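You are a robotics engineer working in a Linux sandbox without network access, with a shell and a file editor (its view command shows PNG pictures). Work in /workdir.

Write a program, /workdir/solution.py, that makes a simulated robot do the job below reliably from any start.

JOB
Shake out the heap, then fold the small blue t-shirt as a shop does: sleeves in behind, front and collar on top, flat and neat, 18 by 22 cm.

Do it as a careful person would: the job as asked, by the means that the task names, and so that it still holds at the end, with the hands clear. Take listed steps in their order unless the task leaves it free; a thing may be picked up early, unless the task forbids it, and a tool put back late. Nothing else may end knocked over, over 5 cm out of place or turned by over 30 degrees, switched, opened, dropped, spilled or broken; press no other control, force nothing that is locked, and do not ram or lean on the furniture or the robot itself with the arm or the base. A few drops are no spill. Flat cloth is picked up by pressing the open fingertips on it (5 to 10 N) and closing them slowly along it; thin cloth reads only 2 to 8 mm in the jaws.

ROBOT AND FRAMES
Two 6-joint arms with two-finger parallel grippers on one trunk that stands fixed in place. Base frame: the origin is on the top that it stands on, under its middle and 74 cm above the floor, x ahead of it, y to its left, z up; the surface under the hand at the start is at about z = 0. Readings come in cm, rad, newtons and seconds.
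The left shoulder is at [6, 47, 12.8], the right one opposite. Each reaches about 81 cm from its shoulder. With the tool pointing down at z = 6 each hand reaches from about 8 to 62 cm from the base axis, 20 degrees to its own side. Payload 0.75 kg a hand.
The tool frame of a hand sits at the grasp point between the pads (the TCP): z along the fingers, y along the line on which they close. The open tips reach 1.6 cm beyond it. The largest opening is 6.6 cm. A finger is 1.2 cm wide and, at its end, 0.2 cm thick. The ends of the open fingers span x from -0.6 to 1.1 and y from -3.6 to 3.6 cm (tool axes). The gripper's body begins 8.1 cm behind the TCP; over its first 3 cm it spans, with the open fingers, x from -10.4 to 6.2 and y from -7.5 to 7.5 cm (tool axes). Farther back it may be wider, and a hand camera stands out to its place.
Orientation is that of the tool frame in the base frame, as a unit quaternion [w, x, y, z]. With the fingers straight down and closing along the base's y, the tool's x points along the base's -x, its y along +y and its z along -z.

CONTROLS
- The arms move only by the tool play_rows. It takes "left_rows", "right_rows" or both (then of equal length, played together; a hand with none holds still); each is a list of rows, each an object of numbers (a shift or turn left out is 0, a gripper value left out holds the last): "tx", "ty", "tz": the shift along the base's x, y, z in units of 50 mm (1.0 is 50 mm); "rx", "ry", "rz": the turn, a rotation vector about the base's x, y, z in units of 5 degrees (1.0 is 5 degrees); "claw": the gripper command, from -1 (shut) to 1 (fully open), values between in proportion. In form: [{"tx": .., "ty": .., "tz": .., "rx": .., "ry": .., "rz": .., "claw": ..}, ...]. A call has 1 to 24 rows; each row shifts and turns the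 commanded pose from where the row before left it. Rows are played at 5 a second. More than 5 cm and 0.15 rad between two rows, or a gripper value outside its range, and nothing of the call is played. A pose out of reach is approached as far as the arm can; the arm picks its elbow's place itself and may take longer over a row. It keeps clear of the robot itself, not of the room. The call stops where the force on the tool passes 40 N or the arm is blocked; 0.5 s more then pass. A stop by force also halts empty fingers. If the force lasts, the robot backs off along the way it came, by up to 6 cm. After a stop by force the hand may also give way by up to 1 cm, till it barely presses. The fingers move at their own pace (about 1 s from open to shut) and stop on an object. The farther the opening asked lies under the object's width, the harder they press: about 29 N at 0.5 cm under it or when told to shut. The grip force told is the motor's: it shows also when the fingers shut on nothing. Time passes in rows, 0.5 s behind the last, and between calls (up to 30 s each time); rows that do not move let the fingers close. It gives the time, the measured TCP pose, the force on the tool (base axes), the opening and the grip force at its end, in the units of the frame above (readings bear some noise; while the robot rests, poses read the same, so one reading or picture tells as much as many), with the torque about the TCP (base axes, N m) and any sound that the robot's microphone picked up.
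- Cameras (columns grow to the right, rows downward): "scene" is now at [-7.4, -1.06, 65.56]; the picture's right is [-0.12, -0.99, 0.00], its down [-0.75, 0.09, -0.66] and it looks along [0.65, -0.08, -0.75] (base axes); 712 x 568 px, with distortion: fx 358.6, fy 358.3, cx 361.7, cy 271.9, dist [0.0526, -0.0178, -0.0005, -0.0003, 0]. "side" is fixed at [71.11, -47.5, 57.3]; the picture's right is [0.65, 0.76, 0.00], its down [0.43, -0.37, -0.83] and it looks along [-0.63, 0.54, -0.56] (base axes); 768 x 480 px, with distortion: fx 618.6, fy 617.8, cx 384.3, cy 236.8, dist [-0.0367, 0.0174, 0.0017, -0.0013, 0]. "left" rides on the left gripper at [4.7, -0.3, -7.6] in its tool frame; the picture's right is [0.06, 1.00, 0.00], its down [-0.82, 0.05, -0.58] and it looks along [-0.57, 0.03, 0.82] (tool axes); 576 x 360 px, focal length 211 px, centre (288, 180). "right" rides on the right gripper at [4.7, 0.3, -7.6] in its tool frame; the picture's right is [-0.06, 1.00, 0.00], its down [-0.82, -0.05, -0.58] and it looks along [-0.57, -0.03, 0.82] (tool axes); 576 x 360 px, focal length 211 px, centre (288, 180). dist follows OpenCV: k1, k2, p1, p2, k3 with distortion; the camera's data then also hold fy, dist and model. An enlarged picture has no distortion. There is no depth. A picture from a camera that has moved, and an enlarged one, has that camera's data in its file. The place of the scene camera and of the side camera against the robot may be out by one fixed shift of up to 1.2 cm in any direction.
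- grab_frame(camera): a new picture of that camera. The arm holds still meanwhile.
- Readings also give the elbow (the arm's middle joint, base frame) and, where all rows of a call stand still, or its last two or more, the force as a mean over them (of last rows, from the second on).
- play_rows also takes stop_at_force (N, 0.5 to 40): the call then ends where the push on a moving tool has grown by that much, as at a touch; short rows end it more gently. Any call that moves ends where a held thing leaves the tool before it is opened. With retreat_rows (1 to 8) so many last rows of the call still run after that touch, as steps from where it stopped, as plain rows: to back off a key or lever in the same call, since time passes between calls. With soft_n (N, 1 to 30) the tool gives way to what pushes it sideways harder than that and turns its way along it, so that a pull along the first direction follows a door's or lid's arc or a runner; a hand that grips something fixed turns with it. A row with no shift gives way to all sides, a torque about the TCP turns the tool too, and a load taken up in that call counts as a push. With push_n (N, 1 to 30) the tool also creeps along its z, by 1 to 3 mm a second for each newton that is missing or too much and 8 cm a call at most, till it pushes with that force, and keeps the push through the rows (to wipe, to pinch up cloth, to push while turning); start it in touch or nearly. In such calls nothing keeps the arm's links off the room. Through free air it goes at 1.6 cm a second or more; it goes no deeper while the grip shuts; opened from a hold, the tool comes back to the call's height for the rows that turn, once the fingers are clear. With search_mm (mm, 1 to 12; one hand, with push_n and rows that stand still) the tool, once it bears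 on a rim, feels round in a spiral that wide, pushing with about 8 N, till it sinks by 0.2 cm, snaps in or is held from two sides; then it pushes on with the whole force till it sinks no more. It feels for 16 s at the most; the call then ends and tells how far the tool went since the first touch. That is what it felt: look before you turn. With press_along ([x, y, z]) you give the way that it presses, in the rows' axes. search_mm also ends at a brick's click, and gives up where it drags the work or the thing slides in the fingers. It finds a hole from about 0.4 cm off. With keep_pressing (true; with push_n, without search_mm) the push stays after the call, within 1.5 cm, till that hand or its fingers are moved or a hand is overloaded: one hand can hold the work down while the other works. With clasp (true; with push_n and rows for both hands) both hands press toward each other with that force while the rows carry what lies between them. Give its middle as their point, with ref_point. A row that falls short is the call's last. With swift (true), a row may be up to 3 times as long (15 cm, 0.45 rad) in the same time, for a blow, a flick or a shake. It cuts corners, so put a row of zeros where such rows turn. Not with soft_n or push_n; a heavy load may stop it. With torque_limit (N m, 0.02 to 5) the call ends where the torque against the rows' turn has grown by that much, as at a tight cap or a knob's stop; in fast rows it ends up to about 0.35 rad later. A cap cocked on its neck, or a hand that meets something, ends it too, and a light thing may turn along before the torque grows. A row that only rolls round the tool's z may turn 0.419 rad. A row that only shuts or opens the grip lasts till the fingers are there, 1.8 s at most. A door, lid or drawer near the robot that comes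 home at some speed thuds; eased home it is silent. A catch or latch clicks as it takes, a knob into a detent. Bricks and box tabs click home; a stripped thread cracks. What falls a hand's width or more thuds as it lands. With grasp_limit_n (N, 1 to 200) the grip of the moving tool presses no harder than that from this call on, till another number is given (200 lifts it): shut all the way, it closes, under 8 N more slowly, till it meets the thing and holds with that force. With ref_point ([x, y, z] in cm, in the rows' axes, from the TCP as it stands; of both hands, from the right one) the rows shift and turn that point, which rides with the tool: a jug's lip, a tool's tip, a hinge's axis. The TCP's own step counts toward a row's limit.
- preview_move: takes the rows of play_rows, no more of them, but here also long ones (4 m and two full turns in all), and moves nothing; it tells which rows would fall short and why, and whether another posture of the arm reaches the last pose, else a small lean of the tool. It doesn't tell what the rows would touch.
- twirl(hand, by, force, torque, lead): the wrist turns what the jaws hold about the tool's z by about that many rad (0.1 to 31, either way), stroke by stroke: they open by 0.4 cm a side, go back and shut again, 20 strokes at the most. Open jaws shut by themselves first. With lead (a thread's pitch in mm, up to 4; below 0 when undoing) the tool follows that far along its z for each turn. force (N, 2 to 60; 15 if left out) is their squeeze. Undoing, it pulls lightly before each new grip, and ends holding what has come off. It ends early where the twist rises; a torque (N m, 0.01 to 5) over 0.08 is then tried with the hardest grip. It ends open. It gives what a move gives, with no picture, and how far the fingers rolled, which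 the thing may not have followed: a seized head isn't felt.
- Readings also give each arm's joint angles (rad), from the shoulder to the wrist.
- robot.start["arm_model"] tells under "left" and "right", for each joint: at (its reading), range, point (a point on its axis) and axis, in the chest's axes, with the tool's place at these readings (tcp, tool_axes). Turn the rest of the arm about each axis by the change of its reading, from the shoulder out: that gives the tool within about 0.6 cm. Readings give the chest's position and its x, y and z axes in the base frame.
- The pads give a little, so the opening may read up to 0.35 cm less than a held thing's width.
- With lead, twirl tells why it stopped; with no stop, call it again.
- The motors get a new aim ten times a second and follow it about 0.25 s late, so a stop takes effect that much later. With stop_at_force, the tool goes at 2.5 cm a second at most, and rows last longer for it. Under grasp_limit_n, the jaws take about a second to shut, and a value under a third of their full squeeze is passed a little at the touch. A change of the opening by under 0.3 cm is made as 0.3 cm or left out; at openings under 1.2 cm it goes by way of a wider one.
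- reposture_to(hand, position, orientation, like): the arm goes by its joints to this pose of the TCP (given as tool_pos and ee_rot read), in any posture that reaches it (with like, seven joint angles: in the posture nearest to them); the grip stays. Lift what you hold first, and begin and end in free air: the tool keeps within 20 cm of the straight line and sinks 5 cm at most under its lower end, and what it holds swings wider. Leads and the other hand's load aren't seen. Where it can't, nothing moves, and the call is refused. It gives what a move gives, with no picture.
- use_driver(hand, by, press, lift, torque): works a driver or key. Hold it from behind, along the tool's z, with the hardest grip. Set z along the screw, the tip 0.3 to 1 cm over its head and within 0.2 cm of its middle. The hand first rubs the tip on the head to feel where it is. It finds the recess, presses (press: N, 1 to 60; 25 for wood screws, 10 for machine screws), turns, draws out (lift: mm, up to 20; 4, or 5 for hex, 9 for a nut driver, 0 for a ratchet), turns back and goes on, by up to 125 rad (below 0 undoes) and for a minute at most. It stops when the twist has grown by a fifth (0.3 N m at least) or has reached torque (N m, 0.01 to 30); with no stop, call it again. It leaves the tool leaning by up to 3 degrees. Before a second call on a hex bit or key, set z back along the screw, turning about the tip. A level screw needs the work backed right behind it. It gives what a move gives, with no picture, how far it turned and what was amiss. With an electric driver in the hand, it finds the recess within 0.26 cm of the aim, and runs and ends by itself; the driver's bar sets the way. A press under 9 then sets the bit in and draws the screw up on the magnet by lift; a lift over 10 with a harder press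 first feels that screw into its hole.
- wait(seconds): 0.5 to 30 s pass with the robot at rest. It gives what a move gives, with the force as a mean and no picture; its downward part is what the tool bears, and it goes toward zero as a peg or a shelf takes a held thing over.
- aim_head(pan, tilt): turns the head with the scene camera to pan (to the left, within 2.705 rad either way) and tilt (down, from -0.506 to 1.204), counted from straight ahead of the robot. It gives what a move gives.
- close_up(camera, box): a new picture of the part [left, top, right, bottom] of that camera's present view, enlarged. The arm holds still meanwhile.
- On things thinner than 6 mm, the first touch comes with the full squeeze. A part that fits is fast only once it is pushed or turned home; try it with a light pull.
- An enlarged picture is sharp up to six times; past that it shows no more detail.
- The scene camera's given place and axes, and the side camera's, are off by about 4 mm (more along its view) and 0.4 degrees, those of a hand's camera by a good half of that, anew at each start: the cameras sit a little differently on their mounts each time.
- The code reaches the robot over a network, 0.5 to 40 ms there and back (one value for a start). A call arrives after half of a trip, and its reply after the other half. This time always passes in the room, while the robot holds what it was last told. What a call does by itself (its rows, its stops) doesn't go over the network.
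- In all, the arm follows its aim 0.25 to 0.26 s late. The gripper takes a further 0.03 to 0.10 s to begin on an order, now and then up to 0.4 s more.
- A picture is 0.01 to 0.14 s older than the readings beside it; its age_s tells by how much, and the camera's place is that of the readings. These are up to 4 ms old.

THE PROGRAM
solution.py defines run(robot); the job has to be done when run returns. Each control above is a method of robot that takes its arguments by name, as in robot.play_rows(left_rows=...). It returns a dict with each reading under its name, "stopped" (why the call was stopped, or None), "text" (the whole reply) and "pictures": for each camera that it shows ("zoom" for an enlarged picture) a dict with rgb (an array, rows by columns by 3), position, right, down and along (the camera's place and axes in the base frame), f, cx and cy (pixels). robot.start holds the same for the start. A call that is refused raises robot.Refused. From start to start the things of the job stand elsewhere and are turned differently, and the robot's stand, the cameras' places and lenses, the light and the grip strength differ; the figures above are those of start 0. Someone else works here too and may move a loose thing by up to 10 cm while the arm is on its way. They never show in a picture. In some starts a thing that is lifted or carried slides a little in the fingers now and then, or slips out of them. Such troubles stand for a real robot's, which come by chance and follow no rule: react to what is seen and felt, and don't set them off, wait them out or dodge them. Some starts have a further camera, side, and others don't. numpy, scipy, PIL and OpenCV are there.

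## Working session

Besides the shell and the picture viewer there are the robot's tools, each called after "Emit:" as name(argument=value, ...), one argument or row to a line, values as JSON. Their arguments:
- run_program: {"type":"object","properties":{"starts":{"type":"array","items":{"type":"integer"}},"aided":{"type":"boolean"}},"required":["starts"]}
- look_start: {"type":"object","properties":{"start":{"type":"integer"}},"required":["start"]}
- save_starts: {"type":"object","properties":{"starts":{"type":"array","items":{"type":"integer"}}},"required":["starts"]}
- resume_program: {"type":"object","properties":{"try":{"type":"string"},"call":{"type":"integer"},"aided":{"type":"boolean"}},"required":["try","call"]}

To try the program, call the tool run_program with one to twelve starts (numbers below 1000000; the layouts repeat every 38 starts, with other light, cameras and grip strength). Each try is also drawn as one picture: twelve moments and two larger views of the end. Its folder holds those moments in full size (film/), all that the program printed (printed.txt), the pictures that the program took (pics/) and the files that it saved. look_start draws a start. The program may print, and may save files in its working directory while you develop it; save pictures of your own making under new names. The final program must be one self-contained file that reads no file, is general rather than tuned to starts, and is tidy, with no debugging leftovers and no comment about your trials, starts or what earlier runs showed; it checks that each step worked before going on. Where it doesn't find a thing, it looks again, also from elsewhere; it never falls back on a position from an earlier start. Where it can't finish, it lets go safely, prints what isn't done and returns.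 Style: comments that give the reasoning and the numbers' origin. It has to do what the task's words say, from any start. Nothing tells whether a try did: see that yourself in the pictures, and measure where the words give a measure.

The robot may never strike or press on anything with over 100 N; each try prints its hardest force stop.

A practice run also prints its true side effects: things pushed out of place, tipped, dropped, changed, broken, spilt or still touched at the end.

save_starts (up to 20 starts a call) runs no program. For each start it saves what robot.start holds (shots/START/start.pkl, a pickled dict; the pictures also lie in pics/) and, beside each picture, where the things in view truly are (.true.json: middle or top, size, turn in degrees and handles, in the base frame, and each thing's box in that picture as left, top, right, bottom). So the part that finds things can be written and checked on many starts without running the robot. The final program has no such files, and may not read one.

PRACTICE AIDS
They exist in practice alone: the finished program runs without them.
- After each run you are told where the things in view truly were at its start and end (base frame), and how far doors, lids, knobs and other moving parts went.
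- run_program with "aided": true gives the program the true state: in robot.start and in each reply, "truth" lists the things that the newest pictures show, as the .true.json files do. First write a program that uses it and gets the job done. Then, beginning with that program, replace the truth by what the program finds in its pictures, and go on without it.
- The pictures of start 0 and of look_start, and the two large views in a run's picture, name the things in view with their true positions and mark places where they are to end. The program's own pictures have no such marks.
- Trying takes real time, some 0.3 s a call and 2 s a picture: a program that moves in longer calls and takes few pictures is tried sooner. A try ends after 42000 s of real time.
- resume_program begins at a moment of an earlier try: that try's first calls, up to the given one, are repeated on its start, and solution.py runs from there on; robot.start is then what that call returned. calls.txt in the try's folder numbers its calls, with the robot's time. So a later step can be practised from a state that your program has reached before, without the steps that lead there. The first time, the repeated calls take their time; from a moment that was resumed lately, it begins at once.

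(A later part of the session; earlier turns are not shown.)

```bash
cd /workdir && sed -n 420,860p src/main.py
```

```text
        return shot


# ---------------------------------------------------------------- seeing

# The cloth lies on a known plane, so pictures are resampled onto a grid on the table and measured in cm.
CELL = 0.2  # about one pixel of the scene camera
GRID = lattice(np.arange(-12, 75, CELL), np.arange(-50, 50, CELL))
NAP = 0.5 * UP  # the height of an edge of lying cloth
PRINT = 30.0  # cm2, the red print on the shirt's chest, which tells its front from its back


def project(shot, points):
    """The pixels of these points, by OpenCV's lens model; the clipping keeps points out of view out of the picture."""
    rays = points - np.asarray(shot["position"], float)
    depth = np.maximum(rays @ shot["along"], 1e-2)
    x, y = np.clip(rays @ shot["right"] / depth, -2, 2), np.clip(rays @ shot["down"] / depth, -2, 2)
    if shot.get("dist") is not None:
        k1, k2, p1, p2, k3 = shot["dist"]
        r2 = np.minimum(x * x + y * y, 2.5)
        stretch = 1 + k1 * r2 + k2 * r2**2 + k3 * r2**3
        x, y = (x * stretch + 2 * p1 * x * y + p2 * (r2 + 2 * x * x),
                y * stretch + p1 * (r2 + 2 * y * y) + 2 * p2 * x * y)
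    return np.stack([shot["f"] * x + shot["cx"], shot.get("fy", shot["f"]) * y + shot["cy"]], -1)


def sample(shot, points):
    """The colours at these points, with the camera's grain smoothed out."""
    pixels = project(shot, points).astype(np.float32)
    return cv2.remap(cv2.GaussianBlur(shot["rgb"], (0, 0), 0.6), pixels[..., 0], pixels[..., 1], cv2.INTER_LINEAR)


def largest(mask):
    labels, count = ndimage.label(mask)
    return labels == 1 + np.argmax(np.bincount(labels.ravel())[1:]) if count else mask


def is_blue(colours):
    """Blue leads red by 30 %, or by 42 levels where bright light pales it: more than a colour cast gives to grey."""
    r, g, b = np.moveaxis(colours.astype(float), -1, 0)
    return (b - r > np.minimum(0.3 * b + 4, 42)) & (g > r) & (b > g)


def is_bare(colours):
    """Wood or floor: bright and not bluish, or brown even in deep shadow, where cloth is black or blue."""
    r, _, b = np.moveaxis(colours.astype(float), -1, 0)
    return (r > 45) & (r >= 0.95 * b) | (r > b + 8)


View = namedtuple("View", "cloth front bare")


def see(shot, points=GRID + NAP):
    """What the picture shows at these points: the shirt, its red print, and what is surely not shirt."""
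    colours = sample(shot, points)
    blue = ndimage.binary_opening(is_blue(colours))
    shirt = largest(ndimage.binary_closing(blue, iterations=2))
    hull = np.zeros(shirt.shape, np.uint8)
    if shirt.any():
        cv2.fillConvexPoly(hull, cv2.convexHull(cv2.findNonZero(shirt.astype(np.uint8))), 1)
    # Wood in the cloth's shadow is reddish too, but darker than the print, and has much less blue than green.
    r, g, b = np.moveaxis(colours.astype(float), -1, 0)
    bright = r > 0.7 * b[shirt].sum() / max(shirt.sum(), 1)
    red = (r - g > np.minimum(0.4 * r + 6, 45)) & (r > b + 30) & (b > g - 10) & bright
    front = ndimage.binary_opening(red) & (hull > 0)
    shirt = ndimage.binary_fill_holes(largest(shirt | ndimage.binary_closing(shirt | front, iterations=2)))
    return View(shirt, front & shirt, ~shirt & is_bare(colours))


def area(mask):
    return mask.sum() * CELL**2


def covers(mask, points):
    """Which of these points lie on a mask of the grid."""
    cells = np.round((points - GRID[0, 0])[..., :2] / CELL).astype(int)
    return mask[tuple(np.moveaxis(np.clip(cells, 0, np.array(mask.shape) - 1), -1, 0))]


class Table:
    """The straight edges of the table ahead of the robot; it may be shorter than the shirt, or stand askew."""

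    def __init__(self, shot):
        # Rays fan out from the post. The wood ends where a ray first turns darker or less red, by 4 % a cell.
        rays = flat(np.radians(np.arange(-62, 63)))[:, None] * np.arange(12, 85, CELL)[:, None]
        colour = sample(shot, rays).astype(float)
        unknown = ndimage.binary_dilation((colour.max(-1) == 0) | covers(see(shot).cloth, rays), np.ones((3, 21)))
        slope = ndimage.gaussian_filter1d(np.log(colour + 10), 1.2, axis=1, order=1)
        step = (np.maximum(-slope[..., 0], 1.5 * (slope[..., 2] - slope[..., 0])) > 0.04) & ~unknown
        hits = rays[np.arange(len(rays)), np.minimum(step.argmax(1) + 1, rays.shape[1] - 1)][step.any(1)]
        self.bias = np.zeros(3)
        self.edges, normals = [(flat(0.0), 85.0)], flat(np.radians(np.arange(-100, 100, 0.5)))
        # An edge is a line through ten hits or more with fewer beyond it, which a shadow's rim is not.
        rest = hits
        while len(rest) >= 10:
            offsets = normals @ rest.T
            near = abs(offsets[:, :, None] - offsets[:, None, :]) < 2 * CELL
            which, through = np.unravel_index(np.argmax(near.sum(-1) * (offsets > 25)), offsets.shape)
            on_line = near[which, through]
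            if on_line.sum() < 10:
                break
            distance = offsets[which][on_line].mean()
            if (hits @ normals[which] > distance + 1.5).sum() < on_line.sum():
                self.edges.append((normals[which], distance))
            rest = rest[abs(offsets[which] - distance) > 1]

    def margin(self, points):
        """How far these points lie inside the nearest edge."""
        return np.min([distance - (points - self.bias) @ normal for normal, distance in self.edges], 0)


Corner = namedtuple("Corner", "point inward sharp")


def corners(mask):
    """The outline's convex corners, 3 cm apart or more. sharp is 0 on a straight edge and 0.25 at a right angle."""
    # Blurred to a pinch's size, the mask is as full on its outline as the angle there is wide.
    soft = cv2.GaussianBlur(mask.astype(np.float32), (0, 0), 1.4 / CELL)
    slope = np.stack([*np.gradient(soft), np.zeros_like(soft)], -1)
    lines = cv2.findContours(mask.astype(np.uint8), cv2.RETR_EXTERNAL, cv2.CHAIN_APPROX_NONE)[0]
    if not lines:
        return []
    columns, rows = max(lines, key=len)[:, 0].T
    sharp = ndimage.gaussian_filter1d(0.53 - soft[rows, columns].astype(float), 1, mode="wrap")
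    peaks = (sharp == ndimage.maximum_filter1d(sharp, int(6 / CELL), mode="wrap")) & (sharp > 0.05)
    return [Corner(GRID[r, c], unit(slope[r, c]), s) for r, c, s in zip(rows[peaks], columns[peaks], sharp[peaks])]


def outermost(mask, near, direction, radius):
    """The point of the mask that lies farthest in that direction, within the radius of a place."""
    points = GRID[mask]
    points = points[norm(points - level(near, 0)) < radius]
    if not len(points):
        raise Mishap("the cloth is not where it was expected")
    return points[np.argmax(points @ direction)]


def misfit(mask, start, end):
    """How badly the line from start to end fits the outline, with the cloth on its left (0: well, 2: not at all)."""
    along = start + np.linspace(0.15, 0.95, 25)[:, None, None] * (end - start)
    aside = np.array([1.0, 1.6, 2.2])[:, None] * np.cross(UP, unit(end - start))
    return 1 - covers(mask, along + aside).mean() + covers(mask, along - aside).mean()


def hems(mask):
    """Frames of the outline's stretches that look like the hem, best first, each with its left and right corner.

    The hem is straight, as long as the body is wide (less its wrinkles), and a seam leaves each end about square.
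    """
    found = []
    tips = [c.point for c in corners(mask) if c.sharp > 0.1]
    for left in tips:
        for right in tips:
            span = norm(left - right)
            if not BODY - 7 < span < BODY + 2:
                continue
            frame = Frame((left + right) / 2, wrap(bearing(left - right) - np.pi / 2))
            seams = 11 * flat(frame.angle + np.radians(np.arange(-21, 22, 3)))
            fault = (misfit(mask, left, right) + min(misfit(mask, left + seam, left) for seam in seams)
                     + min(misfit(mask, right, right + seam) for seam in seams))
            # Cloth drawn toward the robot has straight sides anyway, so a hem that lies sideways must fit better.
            if fault < (0.2 if abs(frame.u[0]) > 0.5 else 0.05):
                found.append((fault + 0.02 * abs(span - BODY), frame, (left, right)))
    return [f[1:] for f in sorted(found, key=lambda f: f[0])]


def edge_line(shot, frame, side, first, last):
    """(w at u = 0, slope) of the cloth's edge on one side between two u; None if under 3 cm of it are in plain view."""
    us, ws = np.arange(-4, LENGTH + 4, CELL), side * np.arange(-26, 26, CELL)
    colours = sample(shot, frame.at(*mesh(us, ws), NAP[2]))
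    cloth, bare = ndimage.binary_opening(is_blue(colours), iterations=2), is_bare(colours)
    index = len(ws) - 1 - cloth[:, ::-1].argmax(1)
    beyond = np.minimum(index[:, None] + np.arange(3, 6), len(ws) - 1)
    good = cloth.any(1) & np.take_along_axis(bare, beyond, 1).all(1) & (us > first) & (us < last)
    if good.sum() < 3 / CELL:
        return None
    us, ws = us[good], ws[index[good]] + side * CELL / 2
    # Bulges of over 0.5 cm lose their weight, and the 100 cm2 keep a short stretch from giving a wild slope.
    weights = np.ones(len(us))
    for _ in range(5):
        middle = np.average(us, weights=weights), np.average(ws, weights=weights)
        slope = (weights * (us - middle[0]) * (ws - middle[1])).sum() / ((weights * (us - middle[0])**2).sum() + 100)
        line = np.array([middle[1] - slope * middle[0], slope])
        weights = 1 / (1 + ((ws - line[0] - slope * us) / 0.5)**2)
    return line


# ---------------------------------------------------------------- handling the cloth

TOP = 47.0  # from this height the shirt's length hangs free
PARK = {h: np.array([27.0, 35.0 * SIDE[h], 19.0]) for h in HANDS}  # beside the sleeves, out of the head's way
AHEAD = (0, 0.85)  # the head's pan and tilt that show the table from the post to beyond the shirt
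SHUT = dict.fromkeys(HANDS, 0.0)
Held = namedtuple("Held", "point offset")  # the pinched spot as the head sees it, and from there to the hand's tip


class Hold:
    """The hands that hold the shirt, and how they stand to the line between them."""

    def __init__(self, rig, angle):
        self.hands = [h for h in HANDS if rig.holds(h)]
        if not self.hands:
            raise Mishap("the shirt is not in the fingers")
        left, right = rig.tip(self.hands[0]), rig.tip(self.hands[-1])
        self.span = self.pinched = norm(left - right)  # pinched stays; span grows as the cloth is pulled taut
        self.height = (left[2] + right[2]) / 2
        self.frame = Frame((left + right) / 2, wrap(bearing(left - right) - np.pi / 2) if self.span else angle)
        self.yaws = {h: split(h, rig.tip(h), rig.turn(h))[2] - self.frame.angle for h in self.hands}

    def at(self, frame, u, z):
        """The hands' places with the held line across a frame; a single hand keeps to its own side."""
        return {h: frame.at(u, SIDE[h] * max(self.span / 2, 5), z) for h in self.hands}

    def path(self, start, end, heights):
        """Places for the hands while the held line slides and turns from one frame to the other."""
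        steps = []
        for t in np.linspace(0, 1, 9)[1:]:
            between = Frame(start.origin * (1 - t) + end.origin * t, start.angle * (1 - t) + end.angle * t)
            steps.append(self.at(between, 0, heights(t)))
        return {h: [step[h] for step in steps] for h in self.hands}

    def turns(self, frame, u, z, lean):
        """Turns that keep the cloth untwisted as far as the wrists allow, the fingers leaning toward the collar."""
        tips, wishes = self.at(frame, u, z), {}
        for h, tip in tips.items():
            yaw = heading(h, tip) + np.clip(self.yaws[h] + frame.angle - heading(h, tip), -1.7, 1.7)
            wishes[h] = spin(-lean * frame.w) @ join(yaw * UP)
        return plan_carry(tips, wishes, shy=0.1)  # these moves are quick, and some end beside the post


class Bench:
    """Looking at the cloth, pinching it and letting it go."""

    def __init__(self, robot):
        self.rig = Rig(robot)
        self.shot = self.view = None  # the head's last look
        self.table = self.place = None  # place: the frame in which the shirt is to be spread
        self.released = []  # where the hands last let go
        self.errors = []  # the scene camera's bias, as each hand's camera has found it

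    def survey(self):
        """Find the table's edges and the best place on it for the spread shirt."""
        self.park()
        self.rig.head(*AHEAD)
        self.table = Table(self.rig.picture())
        self.choose_place()
        LOG("table", [(round(float(np.degrees(bearing(n))), 1), round(float(d), 1)) for n, d in self.table.edges])  #DEV

    def choose_place(self):
        """Weigh the hem's room before the post against the arms' reach and the shirt's room on the table."""
        places = lattice(np.arange(5.5, 16, 0.5), np.arange(-7, 8)).reshape(-1, 3)
        # Nearer than 13 cm to the post the hands must lean to reach the hem, and nearer than 10.5 they get cramped.
        cost = 0.6 * np.maximum(13 - places[:, 0], 0)**2 + 16 * np.maximum(10.5 - places[:, 0], 0)
        for side in (1, -1):
            # Hem corner (by the other hand), cuff, cuff when folded, shoulder; upright, a hand reaches 59 cm.
            for u, w, hand in ((1.5, 15, -1), (CUFF, 23, 1), (CUFF, -4, 1), (40, 7.5, 1)):
                reach = norm((places + [u, side * w, 0] - SHOULDER[HAND[side * hand]])[:, :2])
                cost += np.maximum(reach - 59, 0)**2 / 20
            # A cuff over the edge does little harm, the shoulders over it take a step more.
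            for u, w, weight in ((CUFF, 23, 1), (LENGTH, 8, 6)):
                cost += weight * np.maximum(1.5 - self.table.margin(places + [u, side * w, 0]), 0)**2
        cost *= 1 + 0.01 * abs(places[:, 1])  # a step off the middle must gain more than an edge's misread slant gives
        self.place = Frame(places[np.argmin(cost)], 0)
        LOG("place", self.place.origin, cost.min(), "bias", self.rig.bias)  #DEV

    def look(self, least=100):
        """The shirt's mask; even heaped it covers over 100 cm2. If it is not ahead, the head looks about."""
        if self.errors:
            self.rig.bias = self.table.bias = np.median(self.errors, 0)
            self.choose_place()
        for elsewhere in (None, (0.5, 1.0), (-0.5, 1.0), (0, 1.2)):
            if elsewhere:
                self.rig.head(*elsewhere)
            self.shot = self.rig.picture()
            self.view = see(self.shot)
            if elsewhere:
                self.rig.head(*AHEAD)
            if area(self.view.cloth) > least:
                LOG("look area", area(self.view.cloth), "fish", area(self.view.front))  #DEV
                return self.view.cloth
        raise Mishap("the shirt is not in sight")

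    def realign(self, hand, grip, learn):
        """The shift after which the hand's own camera sees the same outline round the grip as the head did.

        That camera shares the soft arm's errors with the fingers, so it shows where they will really land.
        """
        def square(cells):
            return lattice(*[np.arange(-cells, cells + 1) * CELL] * 2)

        # A pattern of 5 cm round the grip is sought up to 3 cm off, the sum of the cameras' and the arm's errors.
        near, shifts = square(25), square(15)
        view = see(self.rig.picture(hand), level(grip.point, 0) + NAP + square(25 + 15))
        pattern = (2.0 * covers(self.view.cloth, grip.point + near) - 1) * np.exp(-(norm(near) / 3.5)**2)
        seen = view.cloth.astype(np.float32) - view.bare
        score = cv2.matchTemplate(seen, pattern.astype(np.float32), cv2.TM_CCORR)
        score /= cv2.matchTemplate(abs(seen), abs(pattern).astype(np.float32), cv2.TM_CCORR) + 50
        # A straight edge fits all along itself; the small cost of a shift settles that.
        best = np.unravel_index(np.argmax(score - 0.012 * norm(shifts)**2), score.shape)
        LOG("realign", hand, grip.point, shifts[best], float(score[best]))  #DEV
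        if learn and score[best] > 0.8:
            self.errors.append(self.rig.bias + shifts[best])
        return shifts[best]

    def nearest_tip(self, hand, grip):
        """The most pointed free end that the hand's own camera sees near the grip.

        A heap is too high for its outline to look alike from two sides, so it cannot be realigned.
        """
        view = see(self.rig.picture(hand))
        heap = largest(ndimage.binary_opening(~view.bare, iterations=2) & (norm(GRID - grip.point) < 16))
        tips = [c for c in corners(heap) if norm(c.point - grip.point) < 8
                and covers(view.cloth, c.point + c.inward) and self.table.margin(c.point) > 0]
        if not tips:
            return grip
        best = max(tips, key=lambda c: 30 * c.sharp - norm(c.point + 2.0 * c.inward - grip.point))
        LOG("tip", hand, grip.point, "->", best.point, best.sharp)  #DEV
        return tip_grip(best, 2.0, grip.opening)

    def was_moved(self, grips):
        """Whether cloth now lies near the grips where the last look showed bare table."""
        near = np.any([norm(GRID - g.point) < 12 for g in grips.values()], 0)
        bare = ndimage.binary_erosion(self.view.bare, iterations=7)  # 1.4 cm are within realign's range
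        return area(near & bare & is_blue(sample(self.rig.picture(), GRID + NAP))) > 8

    def pinch(self, grips, heap=False):
        """Pinch the cloth with each hand of grips; what each holds, or None if one stays empty."""
        rig, hover = self.rig, 8.0 if heap else 4.0  # just above the cloth, where the hand's camera sees the spot
        turns = rig.plan(grips)[1]
        LOG("pinch", {h: np.round(g.point[:2], 1).tolist() for h, g in grips.items()}, "cost", 0)  #DEV
        if turns is None:
            raise Mishap("the cloth is out of reach")
        LOG("  turns", {h: np.degrees(split(h, grips[h].point, turns[h])).round().tolist() for h in grips})  #DEV
        aims, shifts, errors, empty = dict(grips), dict.fromkeys(grips, np.zeros(3)), {}, list(grips)

        def at(z):
            return {h: spot_of(aims[h], turns[h]) + z * UP for h in empty}

        legs = [Leg(FREE, at(hover + 6), turns, {h: g.opening for h, g in grips.items()}), Leg(3.0, at(hover))]
        if any(rig.tip(h)[2] < 12 for h in grips):  # a low hand first rises out of the cloth
            legs.insert(0, Leg(2.5, {h: rig.tip(h) + 7 * UP - 2 * rig.turn(h)[:, 2] for h in grips}))
        rig.move(*legs)
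        if any(norm(rig.tip(h) - aim) > 4 for h, aim in at(hover).items()):
            raise Mishap("a hand did not get to the cloth")
        if self.was_moved(grips):
            raise Mishap("the shirt was moved")
        if heap:
            better = {h: self.nearest_tip(h, g) for h, g in grips.items()}
            grips = better if rig.plan(better)[1] else grips
        # A pinch misses where it lands short or only one fingertip presses. So each new try goes farther in, presses
        # longer and tilts the hand one way or the other, by the 6 degrees that it may be off.
        for attempt, tilt in enumerate((0, 0.12, -0.1)):
            for h in empty:
                grip = grips[h]
                if not heap:
                    shifts[h] = self.realign(h, grip, learn=not attempt)
                errors.setdefault(h, shifts[h])  # what a later shift adds is cloth that the missed pinch has pushed
                aims[h] = grip._replace(point=grip.point + shifts[h] + 0.7 * attempt * grip.inward,
                                        finger=grip.finger + 0.3 * attempt * unit(grip.finger))
            legs = []
            cramped = any(gap(spheres(h, aim, turns[h]), FIXTURES) < 0.5 for h, aim in at(0).items())
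            if cramped or heap and not attempt:
                better = rig.plan({h: aims[h] for h in empty})[1]
                LOG("replan", better is not None)  #DEV
                if better is None:
                    raise Mishap("the cloth is out of reach")
                turns.update(better)
                legs.append(Leg(FREE, at(hover), turns))
            tilted = {h: spin(np.copysign(1, turns[h][:, 1] @ aims[h].finger) * tilt * np.cross(turns[h][:, 1], UP))
                      @ turns[h] for h in empty}
            rig.move(*legs, Leg(2.5, at(2.6), tilted), Leg(1.0, at(0.7)))  # the hand sags up to 1 cm: slow at the end
            rig.press(empty, 6, 4 + 3 * attempt, shut=True)  # the sheet's 5 to 10 N, as friction adds some
            empty = [h for h in empty if not rig.holds(h)]
            if not empty:
                return {h: Held(rig.tip(h) + finger_of(aims[h], turns[h]) - shifts[h],
                                errors[h] + max(rig.tip(h)[2], 0) * UP) for h in grips}
            LOG("EMPTY", empty)  #DEV
            wider = {h: grips[h].opening + 0.6 * (attempt + 1) for h in empty}
            rig.move(Leg(3.0, {h: rig.tip(h) + 7 * UP for h in empty}, None, wider),
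                     Leg(3.0, {h: rig.tip(h) + 5 * UP for h in empty}))
        return None

    def park(self, hands=HANDS, onward=None):
        """Draw the fingers back along their own line, so that no cloth comes along, and take the hands aside.

        onward: a stroke that a hand makes first, to lay down the end that it held.
        """
        rig = self.rig
        for _ in range(2):
            first, back = {}, {}
            for h in hands:
                for share in (1, 0.5, 0):  # more nearly straight up where the post is in the way
                    first[h] = rig.tip(h) + share * (onward or {}).get(h, 0)
                    back[h] = first[h] - 4 * rig.turn(h)[:, 2] * [share, share, 1]
                    if gap(spheres(h, back[h], rig.turn(h)), FIXTURES) > SLACK:
                        break
            legs = [Leg(2.0, back), Leg(FAST, {h: level(back[h], max(back[h][2], 10)) for h in hands}),
                    Leg(FREE, {h: PARK[h] for h in hands}, {h: join(heading(h, PARK[h]) * UP) for h in hands})]
            if onward:
                legs.insert(0, Leg(1.5, first))
            if rig.move(*legs):
                break
            onward = None

    def park_idle(self, hold):
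        """Take a hand that holds nothing out of the way; the list of such hands."""
        idle = [h for h in HANDS if h not in hold.hands]
        self.rig.release(idle)
        if any(norm(self.rig.tip(h) - PARK[h]) > 4 for h in idle):
            self.park(idle)
        return idle

    def let_go(self, onward=None):
        """Open both hands and park them. A shirt held aloft is first laid down, well away from the table's edge."""
        rig, place = self.rig, self.place
        for _ in range(3):
            if any(rig.holds(h) and rig.tip(h)[2] > 12 for h in HANDS):
                LOG("ALOFT")  #DEV
                hold, onward = Hold(rig, place.angle), None
                self.park_idle(hold)
                rig.move(Leg(FAST, hold.at(place, 16, TOP), hold.turns(place, 16, TOP, 0.7), SHUT),
                         Leg(FAST, hold.at(place, 8, 5), hold.turns(place, 8, 5, 0.4)))
        self.released = [level(rig.tip(h), 0) for h in HANDS]
        rig.release(HANDS, 2.0 if onward else 3.0)
        if any(norm(rig.tip(h) - PARK[h]) > 4 for h in HANDS):
            self.park(HANDS, onward)


# ---------------------------------------------------------------- shaking out

# sag: of the upper edge; length, aside: where the lowest end is; front: the print shows; square: as from the hem.
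Hang = namedtuple("Hang", "sag length aside front square")


class Shaking(Bench):
    """From a heap to a shirt that lies flat on its face at its place."""

    def __init__(self, robot):
        super().__init__(robot)
        self.flings = 0  # since the last package
        self.mishaps = 0  # since the last fling
```

```bash
cd /workdir && sed -n 860,1130p src/main.py
```

```text
        self.mishaps = 0  # since the last fling
        self.turned_up = 0.0  # by how much the spread shirt is shortened at its hem

    def choose_tips(self, mask):
        """Grips on two ends of the heap that are pointed, far apart and not those just held; on one if need be."""
        rig = self.rig
        tips = [c for c in corners(mask) if self.table.margin(c.point + 2 * c.inward) > 1]
        grips = [tip_grip(c, 2.0, 5.0) for c in tips]
        # Worth is counted in cm of span: a right angle is worth 10, an awkward pose costs 3 a unit.
        worth = [40 * min(c.sharp, 0.27) + 0.5 * min([25] + [norm(c.point - p) for p in self.released]) for c in tips]
        pairs = sorted(((worth[i] + worth[j] + min(norm(a.point - b.point), 34), i, j)
                        for i, a in enumerate(tips) for j, b in enumerate(tips)
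                        if norm(a.point - b.point) > 13 and bearing(a.point - b.point) > 0), reverse=True)
        best = (-np.inf, None)
        for value, i, j in pairs[:12]:
            if value > best[0]:
                in_file = abs(unit(tips[i].point - tips[j].point)[1]) < 0.3  # then either hand can take either end
                for left, right in ((i, j), (j, i))[:1 + in_file]:
                    both = {"left": grips[left], "right": grips[right]}
                    best = max(best, (value - 3 * rig.plan(both)[0], both), key=lambda b: b[0])
        if best[1] is None:
            singles = [(w - 3 * rig.plan({h: g})[0], {h: g}) for w, g in zip(worth, grips) for h in HANDS]
            best = max([best] + singles, key=lambda b: b[0])
        if best[1] is None:
            raise Mishap("no end of the shirt is in reach")
        return best[1]

    def hem_grips(self, frame, ends, swap):
        """Grips over the hem, a finger's width from its corners; with swap, the shirt will be turned over."""
        grips = {}
        for side, end in zip((1, -1), ends):
            hand, out = HAND[-side if swap else side], side * frame.w
            # At the shirt's place the arms head 1.2 rad inward.
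            later = wrap(self.place.angle - frame.angle - np.pi * swap) + heading(hand, end) + 1.2 * SIDE[hand]
            grips[hand] = edge_grip(end - 1.2 * out, frame.u, 2.0, frame.u - 0.5 * out, later)
        return grips

    def choose_hem(self, mask):
        """Grips on a hem that shows and can be brought round without crossing the arms, or None."""
        for frame, ends in hems(mask):
            if min(self.table.margin(np.array(ends))) < 0.5:
                continue
            for swap in (True, False) if area(self.view.front) > PRINT / 4 else (False, True):
                grips = self.hem_grips(frame, ends, swap)
                if abs(wrap(self.place.angle - frame.angle - np.pi * swap)) < 1.9 and self.rig.plan(grips)[1]:
                    return grips
        return None

    def room(self, aside):
        """How far ahead of the shirt's place there is table for a bundle 16 cm wide."""
        us = np.arange(15, 42.0)
        inside = np.minimum(*[self.table.margin(self.place.at(us, aside + w)) for w in (8, -8)]) > 2.5
        return us[inside].max(initial=15)

    def hanging(self, hold):
        """How the cloth hangs from the hands."""
        middle = np.mean([self.rig.tip(h) for h in hold.hands], 0)
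        drops, ws = np.arange(-2, middle[2] + 2, CELL), np.arange(-30, 30, CELL)
        view = see(self.rig.picture(), middle + ws[:, None] * self.place.w - drops[:, None, None] * UP)
        centre, rows = view.cloth[:, abs(ws) < 2].any(1), np.flatnonzero(view.cloth.any(1))
        if not centre.any():
            return Hang(0.0, LENGTH, 0.0, False, False)
        length, front = drops[rows[-1]], area(view.front) > PRINT / 4
        if front:  # below the hem the print lies level, in the middle and 25 cm down; below a side it stands on end
            down, across = np.nonzero(view.front)
            square = abs(ws[across].mean()) < 5 and drops[down].mean() > 19.5 and across.std() > 0.75 * down.std()
        else:  # the shoulders make a broad lower end; so does the hem below the cuffs, which is a wider, shorter hang
            broad = area(view.cloth[drops > length - 8]) / 8 > BODY / 2 - 1
            square = broad and hold.span < BODY - 2 and length > LENGTH - 5
        return Hang(drops[centre.argmax()], length, ws[view.cloth[rows[-1]]].mean(), front, square)

    def hang_up(self, by_hem, shake):
        """Lift the shirt by what the hands hold, shake it if asked, and pull it taut; (the hold, how it hangs)."""
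        rig, place = self.rig, self.place
        hold = Hold(rig, place.angle)
        idle = self.park_idle(hold)
        # It hangs over the table, should it slip, and in the head's view. From one hand it hangs longer.
        u, top = min(20 if by_hem else 28, self.room(0) - 3), TOP + 6 * len(idle)
        path = hold.path(hold.frame, Frame(place.at(u, 0), place.angle),
                         lambda t: hold.height + (top - hold.height) * t**0.7)
        legs = [Leg(6, path, hold.turns(place, u, top, 0.7), SHUT)]
        if shake:  # two jerks down and up, in rows nearly as long as swift allows
            legs += [Leg(14, hold.at(place, u + ahead, top + z)) for ahead, z in ((4, -7), (-2, 2), (4, -7), (0, 0))]
        rig.move(*legs)
        for tries in (2, 1, 0):
            if not all(rig.holds(h) for h in hold.hands):
                LOG("SLIP")  #DEV
                return self.hang_up(by_hem, False)
            if tries == 2:
                rig.wait(1.0)  # about one swing of the cloth
            hang = self.hanging(hold)
            span = norm(rig.tip(hold.hands[0]) - rig.tip(hold.hands[-1]))
            LOG("hang span", span, "sag", hang.sag, "length", hang.length, "aside", hang.aside, "fish", hang.front, "square", hang.square)  #DEV
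            # The length of a parabola with that sag; the hem's is known.
            taut = min(np.hypot(span, 2.3 * max(hang.sag, 0)), 44)
            if by_hem:
                taut = BODY - 1.5 if hang.sag > 1.5 and tries == 2 else 0
            if idle or not tries or taut < span + SLACK:
                break
            hold.span = taut + 0.5
            rig.move(Leg(3, hold.at(place, u, top), hold.turns(place, u, top, 0.7)))
        return hold, hang

    def lay_out(self, hold, hang):
        """Set the lowest end down far out and draw the rest toward the robot, sinking as fast; the hands keep hold."""
        place = self.place
        high = float(np.clip(hang.length, 18, TOP + 2)) + 3
        run = min(high + 3, self.room(hang.aside))
        low = max(high - 0.92 * run, 2.0)
        self.rig.move(Leg(FAST, hold.at(place, run, high), hold.turns(place, run, high, 0.6)),
                      Leg(5.5, hold.at(place, 2, low), hold.turns(place, 2, low, 0.4)))

    def regrasp(self, mask, age):
        """Keep one grip, and take the end that lies farthest from it with the other hand; the grips' new ages.

        What hung lowest is a true corner of the shirt, so this leads to the corners of the hem in a few rounds.
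        """
        rig, options = self.rig, []
        for corner in corners(mask):
            ahead = self.place.of(corner.point)[0]
            if ahead > 11 and self.table.margin(corner.point + corner.inward) > 0:  # clear of the holding hands
                for hand in [h for h in HANDS if not rig.holds(h)] or HANDS:
                    apart = norm(corner.point - level(rig.tip(HAND[-SIDE[hand]]), 0))
                    # A grip that has lasted two rounds, or holds a thick bunch, is the one to give up.
                    stale = 30 * (age[hand] >= 2) + 25 * max(rig.width(hand) - 0.5, 0)
                    worth = ahead + 0.6 * apart + 30 * min(corner.sharp, 0.25) + stale
                    options.append((worth, hand, tip_grip(corner, 1.7, 4.4)))
        if not options:
            raise Mishap("the shirt shows no free end")
        options = sorted(options, key=lambda o: -o[0])[:5]
        _, hand, grip = max(options, key=lambda o: o[0] - 3 * rig.plan({o[1]: o[2]})[0])
        LOG("regrasp", hand, grip.point)  #DEV
        rig.release([hand])
        self.pinch({hand: grip})
        return {h: 0 if h == hand else age[h] + 1 for h in HANDS}

    def turn_round(self, hold):
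        """The back faces the robot: lay the hem down a quarter turned; grips to take it up with the hands swapped."""
        LOG("TURN")  #DEV
        rig = self.rig
        far = self.table.margin(np.zeros(3)) - 4
        hold.span = min(hold.span, far - 11)  # the hem must fit between the post and the table's edge
        x = min(28.0, far - hold.span / 2)
        side = max((1, -1), key=lambda s: self.table.margin(np.array([x + hold.span / 2, 20.0 * s, 0])))
        frame = Frame((x, -5.0 * side), side * np.pi / 2)
        path = hold.path(Hold(rig, 0).frame, Frame(frame.at(22, 0), frame.angle), lambda t: TOP - 12 * t * t)
        low, end = hold.at(frame, 9, 8), hold.at(frame, 0, 1.3)
        rig.move(Leg(FAST, path, hold.turns(frame, 22, TOP - 12, 0.3)),
                 Leg(FAST, {h: [low[h], end[h]] for h in HANDS}, hold.turns(frame, 0, 1.3, 0.3)))
        self.let_go()
        mask = self.look()
        zoom(self)  #DEV
        ends = [outermost(mask, end[h], SIDE[h] * frame.w - frame.u, 6) for h in HANDS]
        return self.hem_grips(frame, ends, swap=True)

    def fling(self, hold):
        """Swing the shirt out by its hem and draw it back, so that it settles flat, the collar first."""
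        rig, place = self.rig, self.place
        taut = norm(rig.tip("left") - rig.tip("right"))
        hold.span = min(hold.span, taut) + 0.5
        self.flings, self.mishaps = self.flings + 1, 0
        # Out by the shirt's length, then down at 45 degrees, on which cloth is laid without being dragged or heaped.
        rig.move(Leg(13, hold.at(place, 45, TOP), hold.turns(place, 45, TOP, 0.7)),
                 Leg(9, hold.at(place, 33, 36)),
                 Leg(6, hold.at(place, 13, 12.5), hold.turns(place, 2, 1.3, 0.65)),
                 Leg(4, hold.at(place, 2, 1.3)))
        # A stretched hem would snap aside like a rubber band, as one hand always lets go a little before the other.
        hold.span = max(hold.pinched + 0.5, taut - 1.5)
        if norm(rig.tip("left") - rig.tip("right")) > hold.span + 1.5:
            rig.move(Leg(1.5, hold.at(place, 2, 1.6)))
        # Cuffs that hang over the table's edge cannot be pinched. Then the hem is drawn on and up till it nearly
        # touches the post, which brings in 7.5 cm of cloth, and that slack is turned up onto the back.
        self.turned_up = 7.5 if self.table.margin(place.at(CUFF, 0)) < 0 else 0.0
        if self.turned_up:
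            LOG("TURNUP")  #DEV
            rig.move(Leg(3, hold.at(place, -2, 10), hold.turns(place, -2, 10, 0.3)),
                     Leg(2.5, hold.at(place, 3, 6)), Leg(2.5, hold.at(place, 8, 1.8), hold.turns(place, 8, 1.8, 0)))

    def shake_out(self, mask, frame):
        """Work from any two ends toward the hem's corners, and fling the shirt out by these.

        frame: where the hem is known to lie, or None.
        """
        hem, age, turned = self.choose_hem(mask), dict.fromkeys(HANDS, 0), False
        if hem is None and frame:
            ends = [outermost(mask, frame.at(0, side * BODY / 2), side * frame.w - frame.u, 6) for side in (1, -1)]
            hem = self.hem_grips(frame, ends, swap=False)
        if hem is None:
            LOG("== tips")  #DEV
            self.pinch(self.choose_tips(mask), heap=True)
        for step in range(15):
            if not hem and (step > 11 or self.rig.now["t"] > GIVE_UP):  # so long a tangle is better begun afresh
                break
            if hem:
                LOG("== hem")  #DEV
                self.rig.release(HANDS)
                self.pinch(hem)
                age = dict.fromkeys(HANDS, 0)
            hold, hang = self.hang_up(bool(hem), shake=bool(hem) or step == 0)
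            # Grips and curls take up to a fifth of the shirt's length and two fifths of the hem's.
            if hang.length > 0.8 * LENGTH and hold.span > 0.6 * BODY:
                if hang.front and hang.square:
                    self.fling(hold)
                    self.let_go()
                    return
                if not hang.front and (hang.square or hem and not turned):
                    hem, turned = self.turn_round(hold), True
                    continue
            self.lay_out(hold, hang)
            mask, turned = self.look(least=20), False  # the hands may hide most of it
            zoom(self)  #DEV
            hem = None if hem else self.choose_hem(mask)  # an edge that only looked like the hem would show again
            if hem is None:
                age = self.regrasp(mask, age)
        raise Mishap("the hem was not found")


# ---------------------------------------------------------------- folding

SEAM, FOLD = 21, 36  # up to which u a side is straight: an open one below its sleeve, a folded one below the shoulder


class Folding(Shaking):
    """From the spread shirt to the package."""

    def __init__(self, robot):
        super().__init__(robot)
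        self.packages = 0

    def edge(self, frame, side, first, last):
        line = edge_line(self.shot, frame, side, first, last)
        if line is None:
            raise Mishap("the shirt's edges are hidden")
        return line

    def squared(self, frame, sides):
        """(frame, width, length): laid along the edges on these sides (side -> last u), from the hem's middle."""
        points = GRID[self.view.cloth]
        for _ in range(2):
            us, ws = frame.of(points)
            hem = np.percentile(us, 1)
            frame = Frame(frame.at(hem, np.median(ws[us < hem + 20])), frame.angle)
            slope = np.mean([self.edge(frame, side, 3, last)[1] for side, last in sides.items()])
            frame = Frame(frame.origin, frame.angle + slope)
        us, ws = frame.of(points)
        left, right = (self.edge(frame, side, 3, SEAM) @ [1, 12] for side in (1, -1))  # in the stretch's middle
        hem = np.median([us[abs(ws - w) < 0.5].min(initial=9) for w in np.linspace(right + 2, left - 2, 9)])
        return Frame(frame.at(hem, (left + right) / 2), frame.angle), left - right, us.max() - hem

    def depth(self, frame):
        """How far from the hem the folded sides are borne by the table."""
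        us = np.arange(10, 60, CELL)
        return us[np.minimum(*[self.table.margin(frame.at(us, w)) for w in (8, -8)]) > 0].max(initial=10)

    def overhang(self, frame):
        """How much of the spread shirt hangs over the table's edge."""
        return max(LENGTH - self.turned_up - self.depth(frame), 0)

    def spread(self, mask):
        """(the frame of a shirt whose lower body lies flat, or None; whether all of it is fit to fold)."""
        try:
            frame, width, length = self.squared(self.place, {1: SEAM, -1: SEAM})
        except Mishap:
            return None, False
        # The body's shape, less 2 cm all round, must be covered as far as it is on the table; the shoulders slope.
        us, ws = mesh(np.arange(2, 39, 0.5), np.arange(-14, 14.1, 0.5))
        body = covers(mask, frame.at(us, ws)) | (self.table.margin(frame.at(us, ws)) < 1)
        low, high = body[us < 20].mean(), body[(us > 20) & (us < 40.5 - 0.5 * abs(ws))].mean()
        LOG("spread?", frame.origin, np.degrees(frame.angle), "width", width, "length", length, "low", low, "high", high, "sleeves", np.array([(side * frame.of(GRID[mask])[1]).max() for side in (1, -1)]))  #DEV
        if not (BODY - 3.5 < width < BODY + 2 and low > 0.97 and length > min(33, self.depth(frame) - 2)):
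            return None, False
```

```bash
cd /workdir && sed -n 1130,1355p src/main.py
```

```text
            return None, False
        in_reach = abs(frame.angle - self.place.angle) < 0.25 and norm(frame.origin - self.place.origin) < 6
        whole = length > min(LENGTH - 3.5, self.depth(frame) - 1) and high > 0.95
        for side in (1, -1):
            # A sleeve that does not show may lie under the chest, and would end on top. Three flings would free it.
            shows = (side * frame.of(GRID[mask])[1]).max() > width / 2 + 1.2
            whole &= shows or self.flings > 2 or self.table.margin(frame.at(30, side * 19)) < 1
        return frame, in_reach and whole and area(self.view.front) < PRINT / 6 and self.mishaps < 2

    def fold_line(self, frame, side, first):
        """(distance from the frame's axis at the hem, slope) of the line on which a side is to be folded."""
        # The strip gets 18 cm wide where it is halved, and a little wider above, so that the upper half hides the
        # lower. Shoulders that hang over the table's edge flare by themselves, so there it is kept narrower.
        strip = np.array([WIDE - 1.4, 0.055 - 0.005 * self.overhang(frame)])
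        if not first:
            return strip + side * self.edge(frame, -side, 1, FOLD)
        # The collar's two corners show where the middle is up there. Lifting the side draws the shirt 0.8 cm after it.
        tips = [frame.of(c.point) for c in corners(self.view.cloth)]
        collar = [w for u, w in tips if u > LENGTH - 5 and abs(w) < WIDE / 2]
        LOG("collar", np.array(collar))  #DEV
        return strip / 2 + [0.8, side * np.mean(collar) / LENGTH if len(collar) == 2 else 0]

    def side_grips(self, frame, width, side):
        """Grips on a side: its own hand takes the cuff, the other one reaches across to the seam by the hem."""
        mask, out = self.view.cloth, side * frame.w
        seam = edge_line(self.shot, frame, side, 1, 12)
        corner = outermost(mask, frame.at(0, side * width / 2), out - frame.u, 6)
        on_table = mask & (self.table.margin(GRID) > 0.8)
        about = frame.at(min(CUFF - self.turned_up, self.depth(frame)), side * (width / 2 + 4))
        cuff = outermost(on_table, about, out + 0.15 * frame.u, 9)
        # Grips are 2 cm deep, since more cloth beyond the fingers would stay doubled; a narrow cuff needs 0.7 more.
        sleeve = side * frame.of(cuff)[1] > width / 2 + 3
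        grips = {HAND[side]: edge_grip(cuff - 0.5 * frame.u, -out, 2.0 + 0.7 * sleeve, -out)}
        for up in (2.0, 3.0, 4.0, 5.0, 6.0):  # as near the hem as the post allows
            u = frame.of(corner)[0] + up
            edge = corner + up * frame.u if seam is None else frame.at(u, seam @ [1, u])
            grips[HAND[-side]] = edge_grip(edge, -out, 2.0, 0.3 * frame.u - out)
            if self.rig.plan(grips)[1]:
                break
        return grips

    def fold_side(self, frame, side, first):
        """Fold one side with its sleeve onto the back; the new frame."""
        rig = self.rig
        frame, width, _ = self.squared(frame, {1: SEAM, -1: SEAM} if first else {-side: FOLD})
        out, near, far = side * frame.w, HAND[-side], HAND[side]
        goal = self.fold_line(frame, side, first)
        held = self.pinch(self.side_grips(frame, width, side))
        if not held:
            raise Mishap("the side was not caught")
        # Each spot goes to its mirror image, less the 0.9 cm that the round of the fold takes up. The line's slant
        # puts the cuff's as much toward the collar, but a shoulder over the edge only follows a cuff drawn to the hem.
        # The arch is lower than a half circle so that it does not tug; the hand at the hem leans as the cloth turns.
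        arcs, wishes = {}, {}
        for h, height, onward, lean in ((near, 1.8, 0.0, 0.6), (far, 2.4, 0.9 - 0.4 * self.overhang(frame), 0.0)):
            u, w = frame.of(held[h].point)
            end = frame.at(u + onward, side * (2 * goal @ [1, u] - side * w + 0.9), height) + held[h].offset
            arcs[h] = arch(rig.tip(h), end, 0.38)
            wishes[h] = spin(side * lean * frame.u) @ join(split(h, rig.tip(h), rig.turn(h)) * UP)
        ends = {h: arcs[h][-1] for h in HANDS}
        rig.move(Leg(3.0, {near: arcs[near] + 1.8 * UP, far: arcs[far] + 0.8 * UP}, plan_carry(ends, wishes), SHUT))
        if not all(rig.holds(h) for h in HANDS):
            raise Mishap("the side slipped out of the fingers")
        # The hands set the cloth down. Where the shoulder stands out, the cuff is drawn on by about twice as much.
        for _ in range(2):
            us, ws = frame.of(GRID[see(rig.picture()).cloth])
            spare = (side * ws - goal[0] - goal[1] * us)[us > min(30, self.depth(frame) - 5)].max(initial=0) - CELL
            LOG("fold", "goal", goal, "spare", spare)  #DEV
            ends[far] = level(rig.tip(far) - out * np.clip(1.8 * spare, 0, 4.5), ends[far][2])
            rig.move(Leg(1.5, ends))
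            if spare < 1:
                break
        self.let_go({near: -3 * out})
        mask = self.look()
        zoom(self)  #DEV
        frame, width, _ = self.squared(frame, {side: FOLD} if first else {1: FOLD, -1: FOLD})
        stray = (side * frame.of(GRID[mask])[1]).max() - width / 2
        LOG("side done: width", width, "stray", stray, "lines", edge_line(self.shot, frame, 1, 1, 36), edge_line(self.shot, frame, -1, 1, 36))  #DEV
        if max(abs(width - ((BODY + WIDE) / 2 if first else WIDE - 1)), stray) > 4:  # half of a flap's width
            raise Mishap("the side did not stay folded")
        return frame

    def haul_in(self, frame, width, travel):
        """Draw shoulders that hang over the table's edge onto the table, the slack into a pleat; the length now."""
        rig, depth = self.rig, self.depth(frame)
        u = min(depth - 3.2, max(1.5 * travel + 4, 16))  # the pleat's three layers need room between hands and hem
        grips = {h: Grip(frame.at(u, SIDE[h] * (width / 2 - 1.3)), frame.angle, -SIDE[h] * frame.w, 3.8) for h in HANDS}
        if not self.pinch(grips):
            raise Mishap("the sides were not caught")
        arcs = {h: arch(rig.tip(h), rig.tip(h) - travel * frame.u + 2.5 * UP, 0.2) for h in HANDS}
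        rig.move(Leg(3.0, arcs, None, SHUT))
        self.let_go()
        length = frame.of(GRID[self.look()])[0].max()
        zoom(self)  #DEV
        LOG("hauled: length", length, "depth", depth)  #DEV
        if length > depth + 1.5:
            raise Mishap("the shoulders still hang over the table's edge")
        return length

    def fold_across(self, frame):
        """Carry the shoulders over onto the hem, which turns the front and the collar up; the strip's frame."""
        rig = self.rig
        frame, width, length = self.squared(frame, {1: FOLD, -1: FOLD})
        slack, overhang = 0, self.overhang(frame)
        if overhang > 1:  # the outer fingertip needs table beyond the shoulder
            length = self.haul_in(frame, width, overhang + 1.5)
            slack = LENGTH - 0.5 - length  # with what is turned up, since the collar will land that far beyond it
        grips = {}
        for h in HANDS:  # 3 cm deep, so that the folded side and its sleeve are caught too
            out = SIDE[h] * frame.w
            corner = outermost(self.view.cloth, frame.at(length - 3, SIDE[h] * width / 2), frame.u + 1.4 * out, 7)
            corner = corner - 1.2 * out
            corner -= max(-self.table.margin(corner), 0) * frame.u
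            grips[h] = edge_grip(corner, -frame.u, 3.0, -frame.u - 0.5 * out)
        held = self.pinch(grips)
        if not held:
            raise Mishap("the shoulders were not caught")
        # First the strip is pulled out: any pleat opens, and the hem leaves the post by up to 9 cm (the arms' reach),
        # so that the package lies free and on the table.
        pull = slack + np.clip(min(14.5 - frame.origin @ frame.u, self.depth(frame) - LONG + 0.5), 0, 9)
        # The upper half is to be LONG; the round of this thick fold and the give of the grips take up 2.9 cm.
        crease = length - LONG - 2.9
        spots = {h: frame.of(held[h].point) for h in HANDS}
        # The hands part a little to smooth the chest, but not beyond the package's corners.
        part = np.clip(WIDE / 2 - 0.3 - (spots["left"][1] - spots["right"][1]) / 2, -0.6, 0.6)
        starts, arcs = {}, {}
        for h, (u, w) in spots.items():
            starts[h] = rig.tip(h) + pull * frame.u + (1.5 + 0.15 * slack) * UP
            end = frame.at(2 * crease - u + pull, w + part * SIDE[h], 2.0) + held[h].offset
            arcs[h] = arch(starts[h], end, 0.25)  # low, so that the sleeves do not fall out
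        LOG("across: length", length, "spots", np.array(list(spots.values())), "part", part, "pull", pull, "hem", frame.origin)  #DEV
        wishes = {h: spin(-0.7 * frame.w) @ rig.turn(h) for h in HANDS}  # the fingers turn over with the cloth
        rig.move(Leg(3.0, starts, None, SHUT), Leg(3.5, arcs, plan_carry({h: arcs[h][-1] for h in HANDS}, wishes)))
        if not all(rig.holds(h) for h in HANDS):
            raise Mishap("a shoulder slipped out of the fingers")
        self.let_go()
        return frame

    def outline(self, frame):
        """(the frame at the middle of the smallest rectangle round the package, its width, its length, the view)."""
        self.look()
        zoom(self)  #DEV
        view = see(self.shot, GRID + 1.5 * UP)  # the package's outline lies at half its height
        frames = [Frame(frame.origin, frame.angle + a) for a in np.radians(np.arange(-20, 21, 2))]
        boxes = [np.percentile(f.of(GRID[view.cloth]), [0.5, 99.5], axis=1) for f in frames]
        frame, box = min(zip(frames, boxes), key=lambda b: np.ptp(b[1], axis=0).prod())
        length, width = np.ptp(box, axis=0) / 0.99
        return Frame(frame.at(*box.mean(0)), frame.angle), width, length, view

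    def pat(self, frame):
        """Press the package flat with the open fingertips: by the fold, where it is highest, then over the sleeves."""
        rig = self.rig
        frame, width, length, _ = self.outline(frame)
        LOG("BEFORE", width, length)  #DEV
        for hands, back, aside in ((["right"], 6, 0), (HANDS, 4.5, 6), (HANDS, 13, 6)):
            spots = {h: frame.at(length / 2 - back, SIDE[h] * aside) for h in hands}
            turns = rig.plan({h: Grip(spots[h], frame.angle, frame.u, 5.0) for h in hands})[1]
            if turns:
                if rig.move(Leg(FREE, {h: spots[h] + 8 * UP for h in hands}, turns, dict.fromkeys(hands, 5.0)),
                            Leg(2.5, {h: spots[h] + 1.8 * UP for h in hands})):
                    rig.press(hands, 8, 6)
                rig.move(Leg(3, {h: rig.tip(h) + 8 * UP for h in hands}))
        self.park()

    def flaws(self, frame):
        """What is wrong with the package. The bounds widen with each one, as folding anew has its own risks."""
        _, width, length, view = self.outline(frame)
        LOG("RESULT", width, length, "fill", area(view.cloth) / width / length, "fish", area(view.front), "post", norm(GRID[view.cloth]).min())  #DEV
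        if "side" in self.rig.robot.start["pictures"]: self.rig.robot.grab_frame(camera="side")  #DEV
        ease = 1 + 0.3 * self.packages
        self.packages, self.flings = self.packages + 1, 0
        off = max(abs(width - WIDE), abs(length - LONG))
        # The collar's notch and the sloping shoulders leave some 4 % of the rectangle empty.
        checks = {f"it measures {width:.1f} by {length:.1f} cm": off < 1.5 * ease,
                  "its outline is not square": area(view.cloth) / (width * length) > 1 - 0.07 * ease,
                  "its front is not on top": area(view.front) > PRINT / 2,
                  "it touches the post": norm(GRID[view.cloth]).min() > FIXTURES[0, 3]}
        return [flaw for flaw, passed in checks.items() if not passed]

    def do(self):
        """Work till the shirt is folded or the time is up; what is still amiss."""
        self.survey()
        flaws = ["it is not shaken out"]
        for _ in range(40):
            mask = self.look()
            zoom(self)  #DEV
            frame, ready = self.spread(mask)
            if self.rig.now["t"] > GIVE_UP + 40 * ready:  # a shirt that has just been spread is still folded
                break
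            flaws = ["it is not folded"]
            try:
                if not ready:
                    # A fling that went wrong has still left the hem at its place: worth one more before starting anew.
                    self.shake_out(mask, frame or (self.place if self.flings % 2 and not self.mishaps else None))
                    continue
                LOG("== fold")  #DEV
                frame = self.fold_side(frame, 1, first=True)
                frame = self.fold_side(frame, -1, first=False)
                frame = self.fold_across(frame)
                self.pat(frame)
                flaws = self.flaws(frame)
                LOG("FLAWS", flaws)  #DEV
                if not flaws or self.rig.now["t"] > REDO_TILL:
                    break
            except (Mishap, self.rig.robot.Refused) as mishap:
                LOG("MISHAP", mishap)  #DEV
                flaws.append(str(mishap))
                self.mishaps += 1
                self.let_go()
        return flaws


def zoom(job):  #DEV
    uv = project(job.shot, GRID[job.view.cloth]); lo, hi = uv.min(0) - 15, uv.max(0) + 15  #DEV
    job.rig.robot.close_up(camera="scene", box=[float(max(lo[0], 0)), float(max(lo[1], 0)), float(min(hi[0], 711)), float(min(hi[1], 567))]); job.rig.n += 1  #DEV
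def run(robot):
    exec(VARIANTS, globals(), {"robot": robot})  #DEV
    job = Folding(robot)
    try:
        flaws = job.do()
    except (Mishap, robot.Refused) as mishap:  # the shirt is lost from sight, or the arms cannot be parked
        flaws = [str(mishap)]
        job.rig.release(HANDS)
    except Exception:  #DEV
        import traceback; LOG(traceback.format_exc()); flaws = ["crash"]  #DEV
    print("Not done: " + "; ".join(flaws) + "." if flaws else "The shirt is shaken out and folded.")
```

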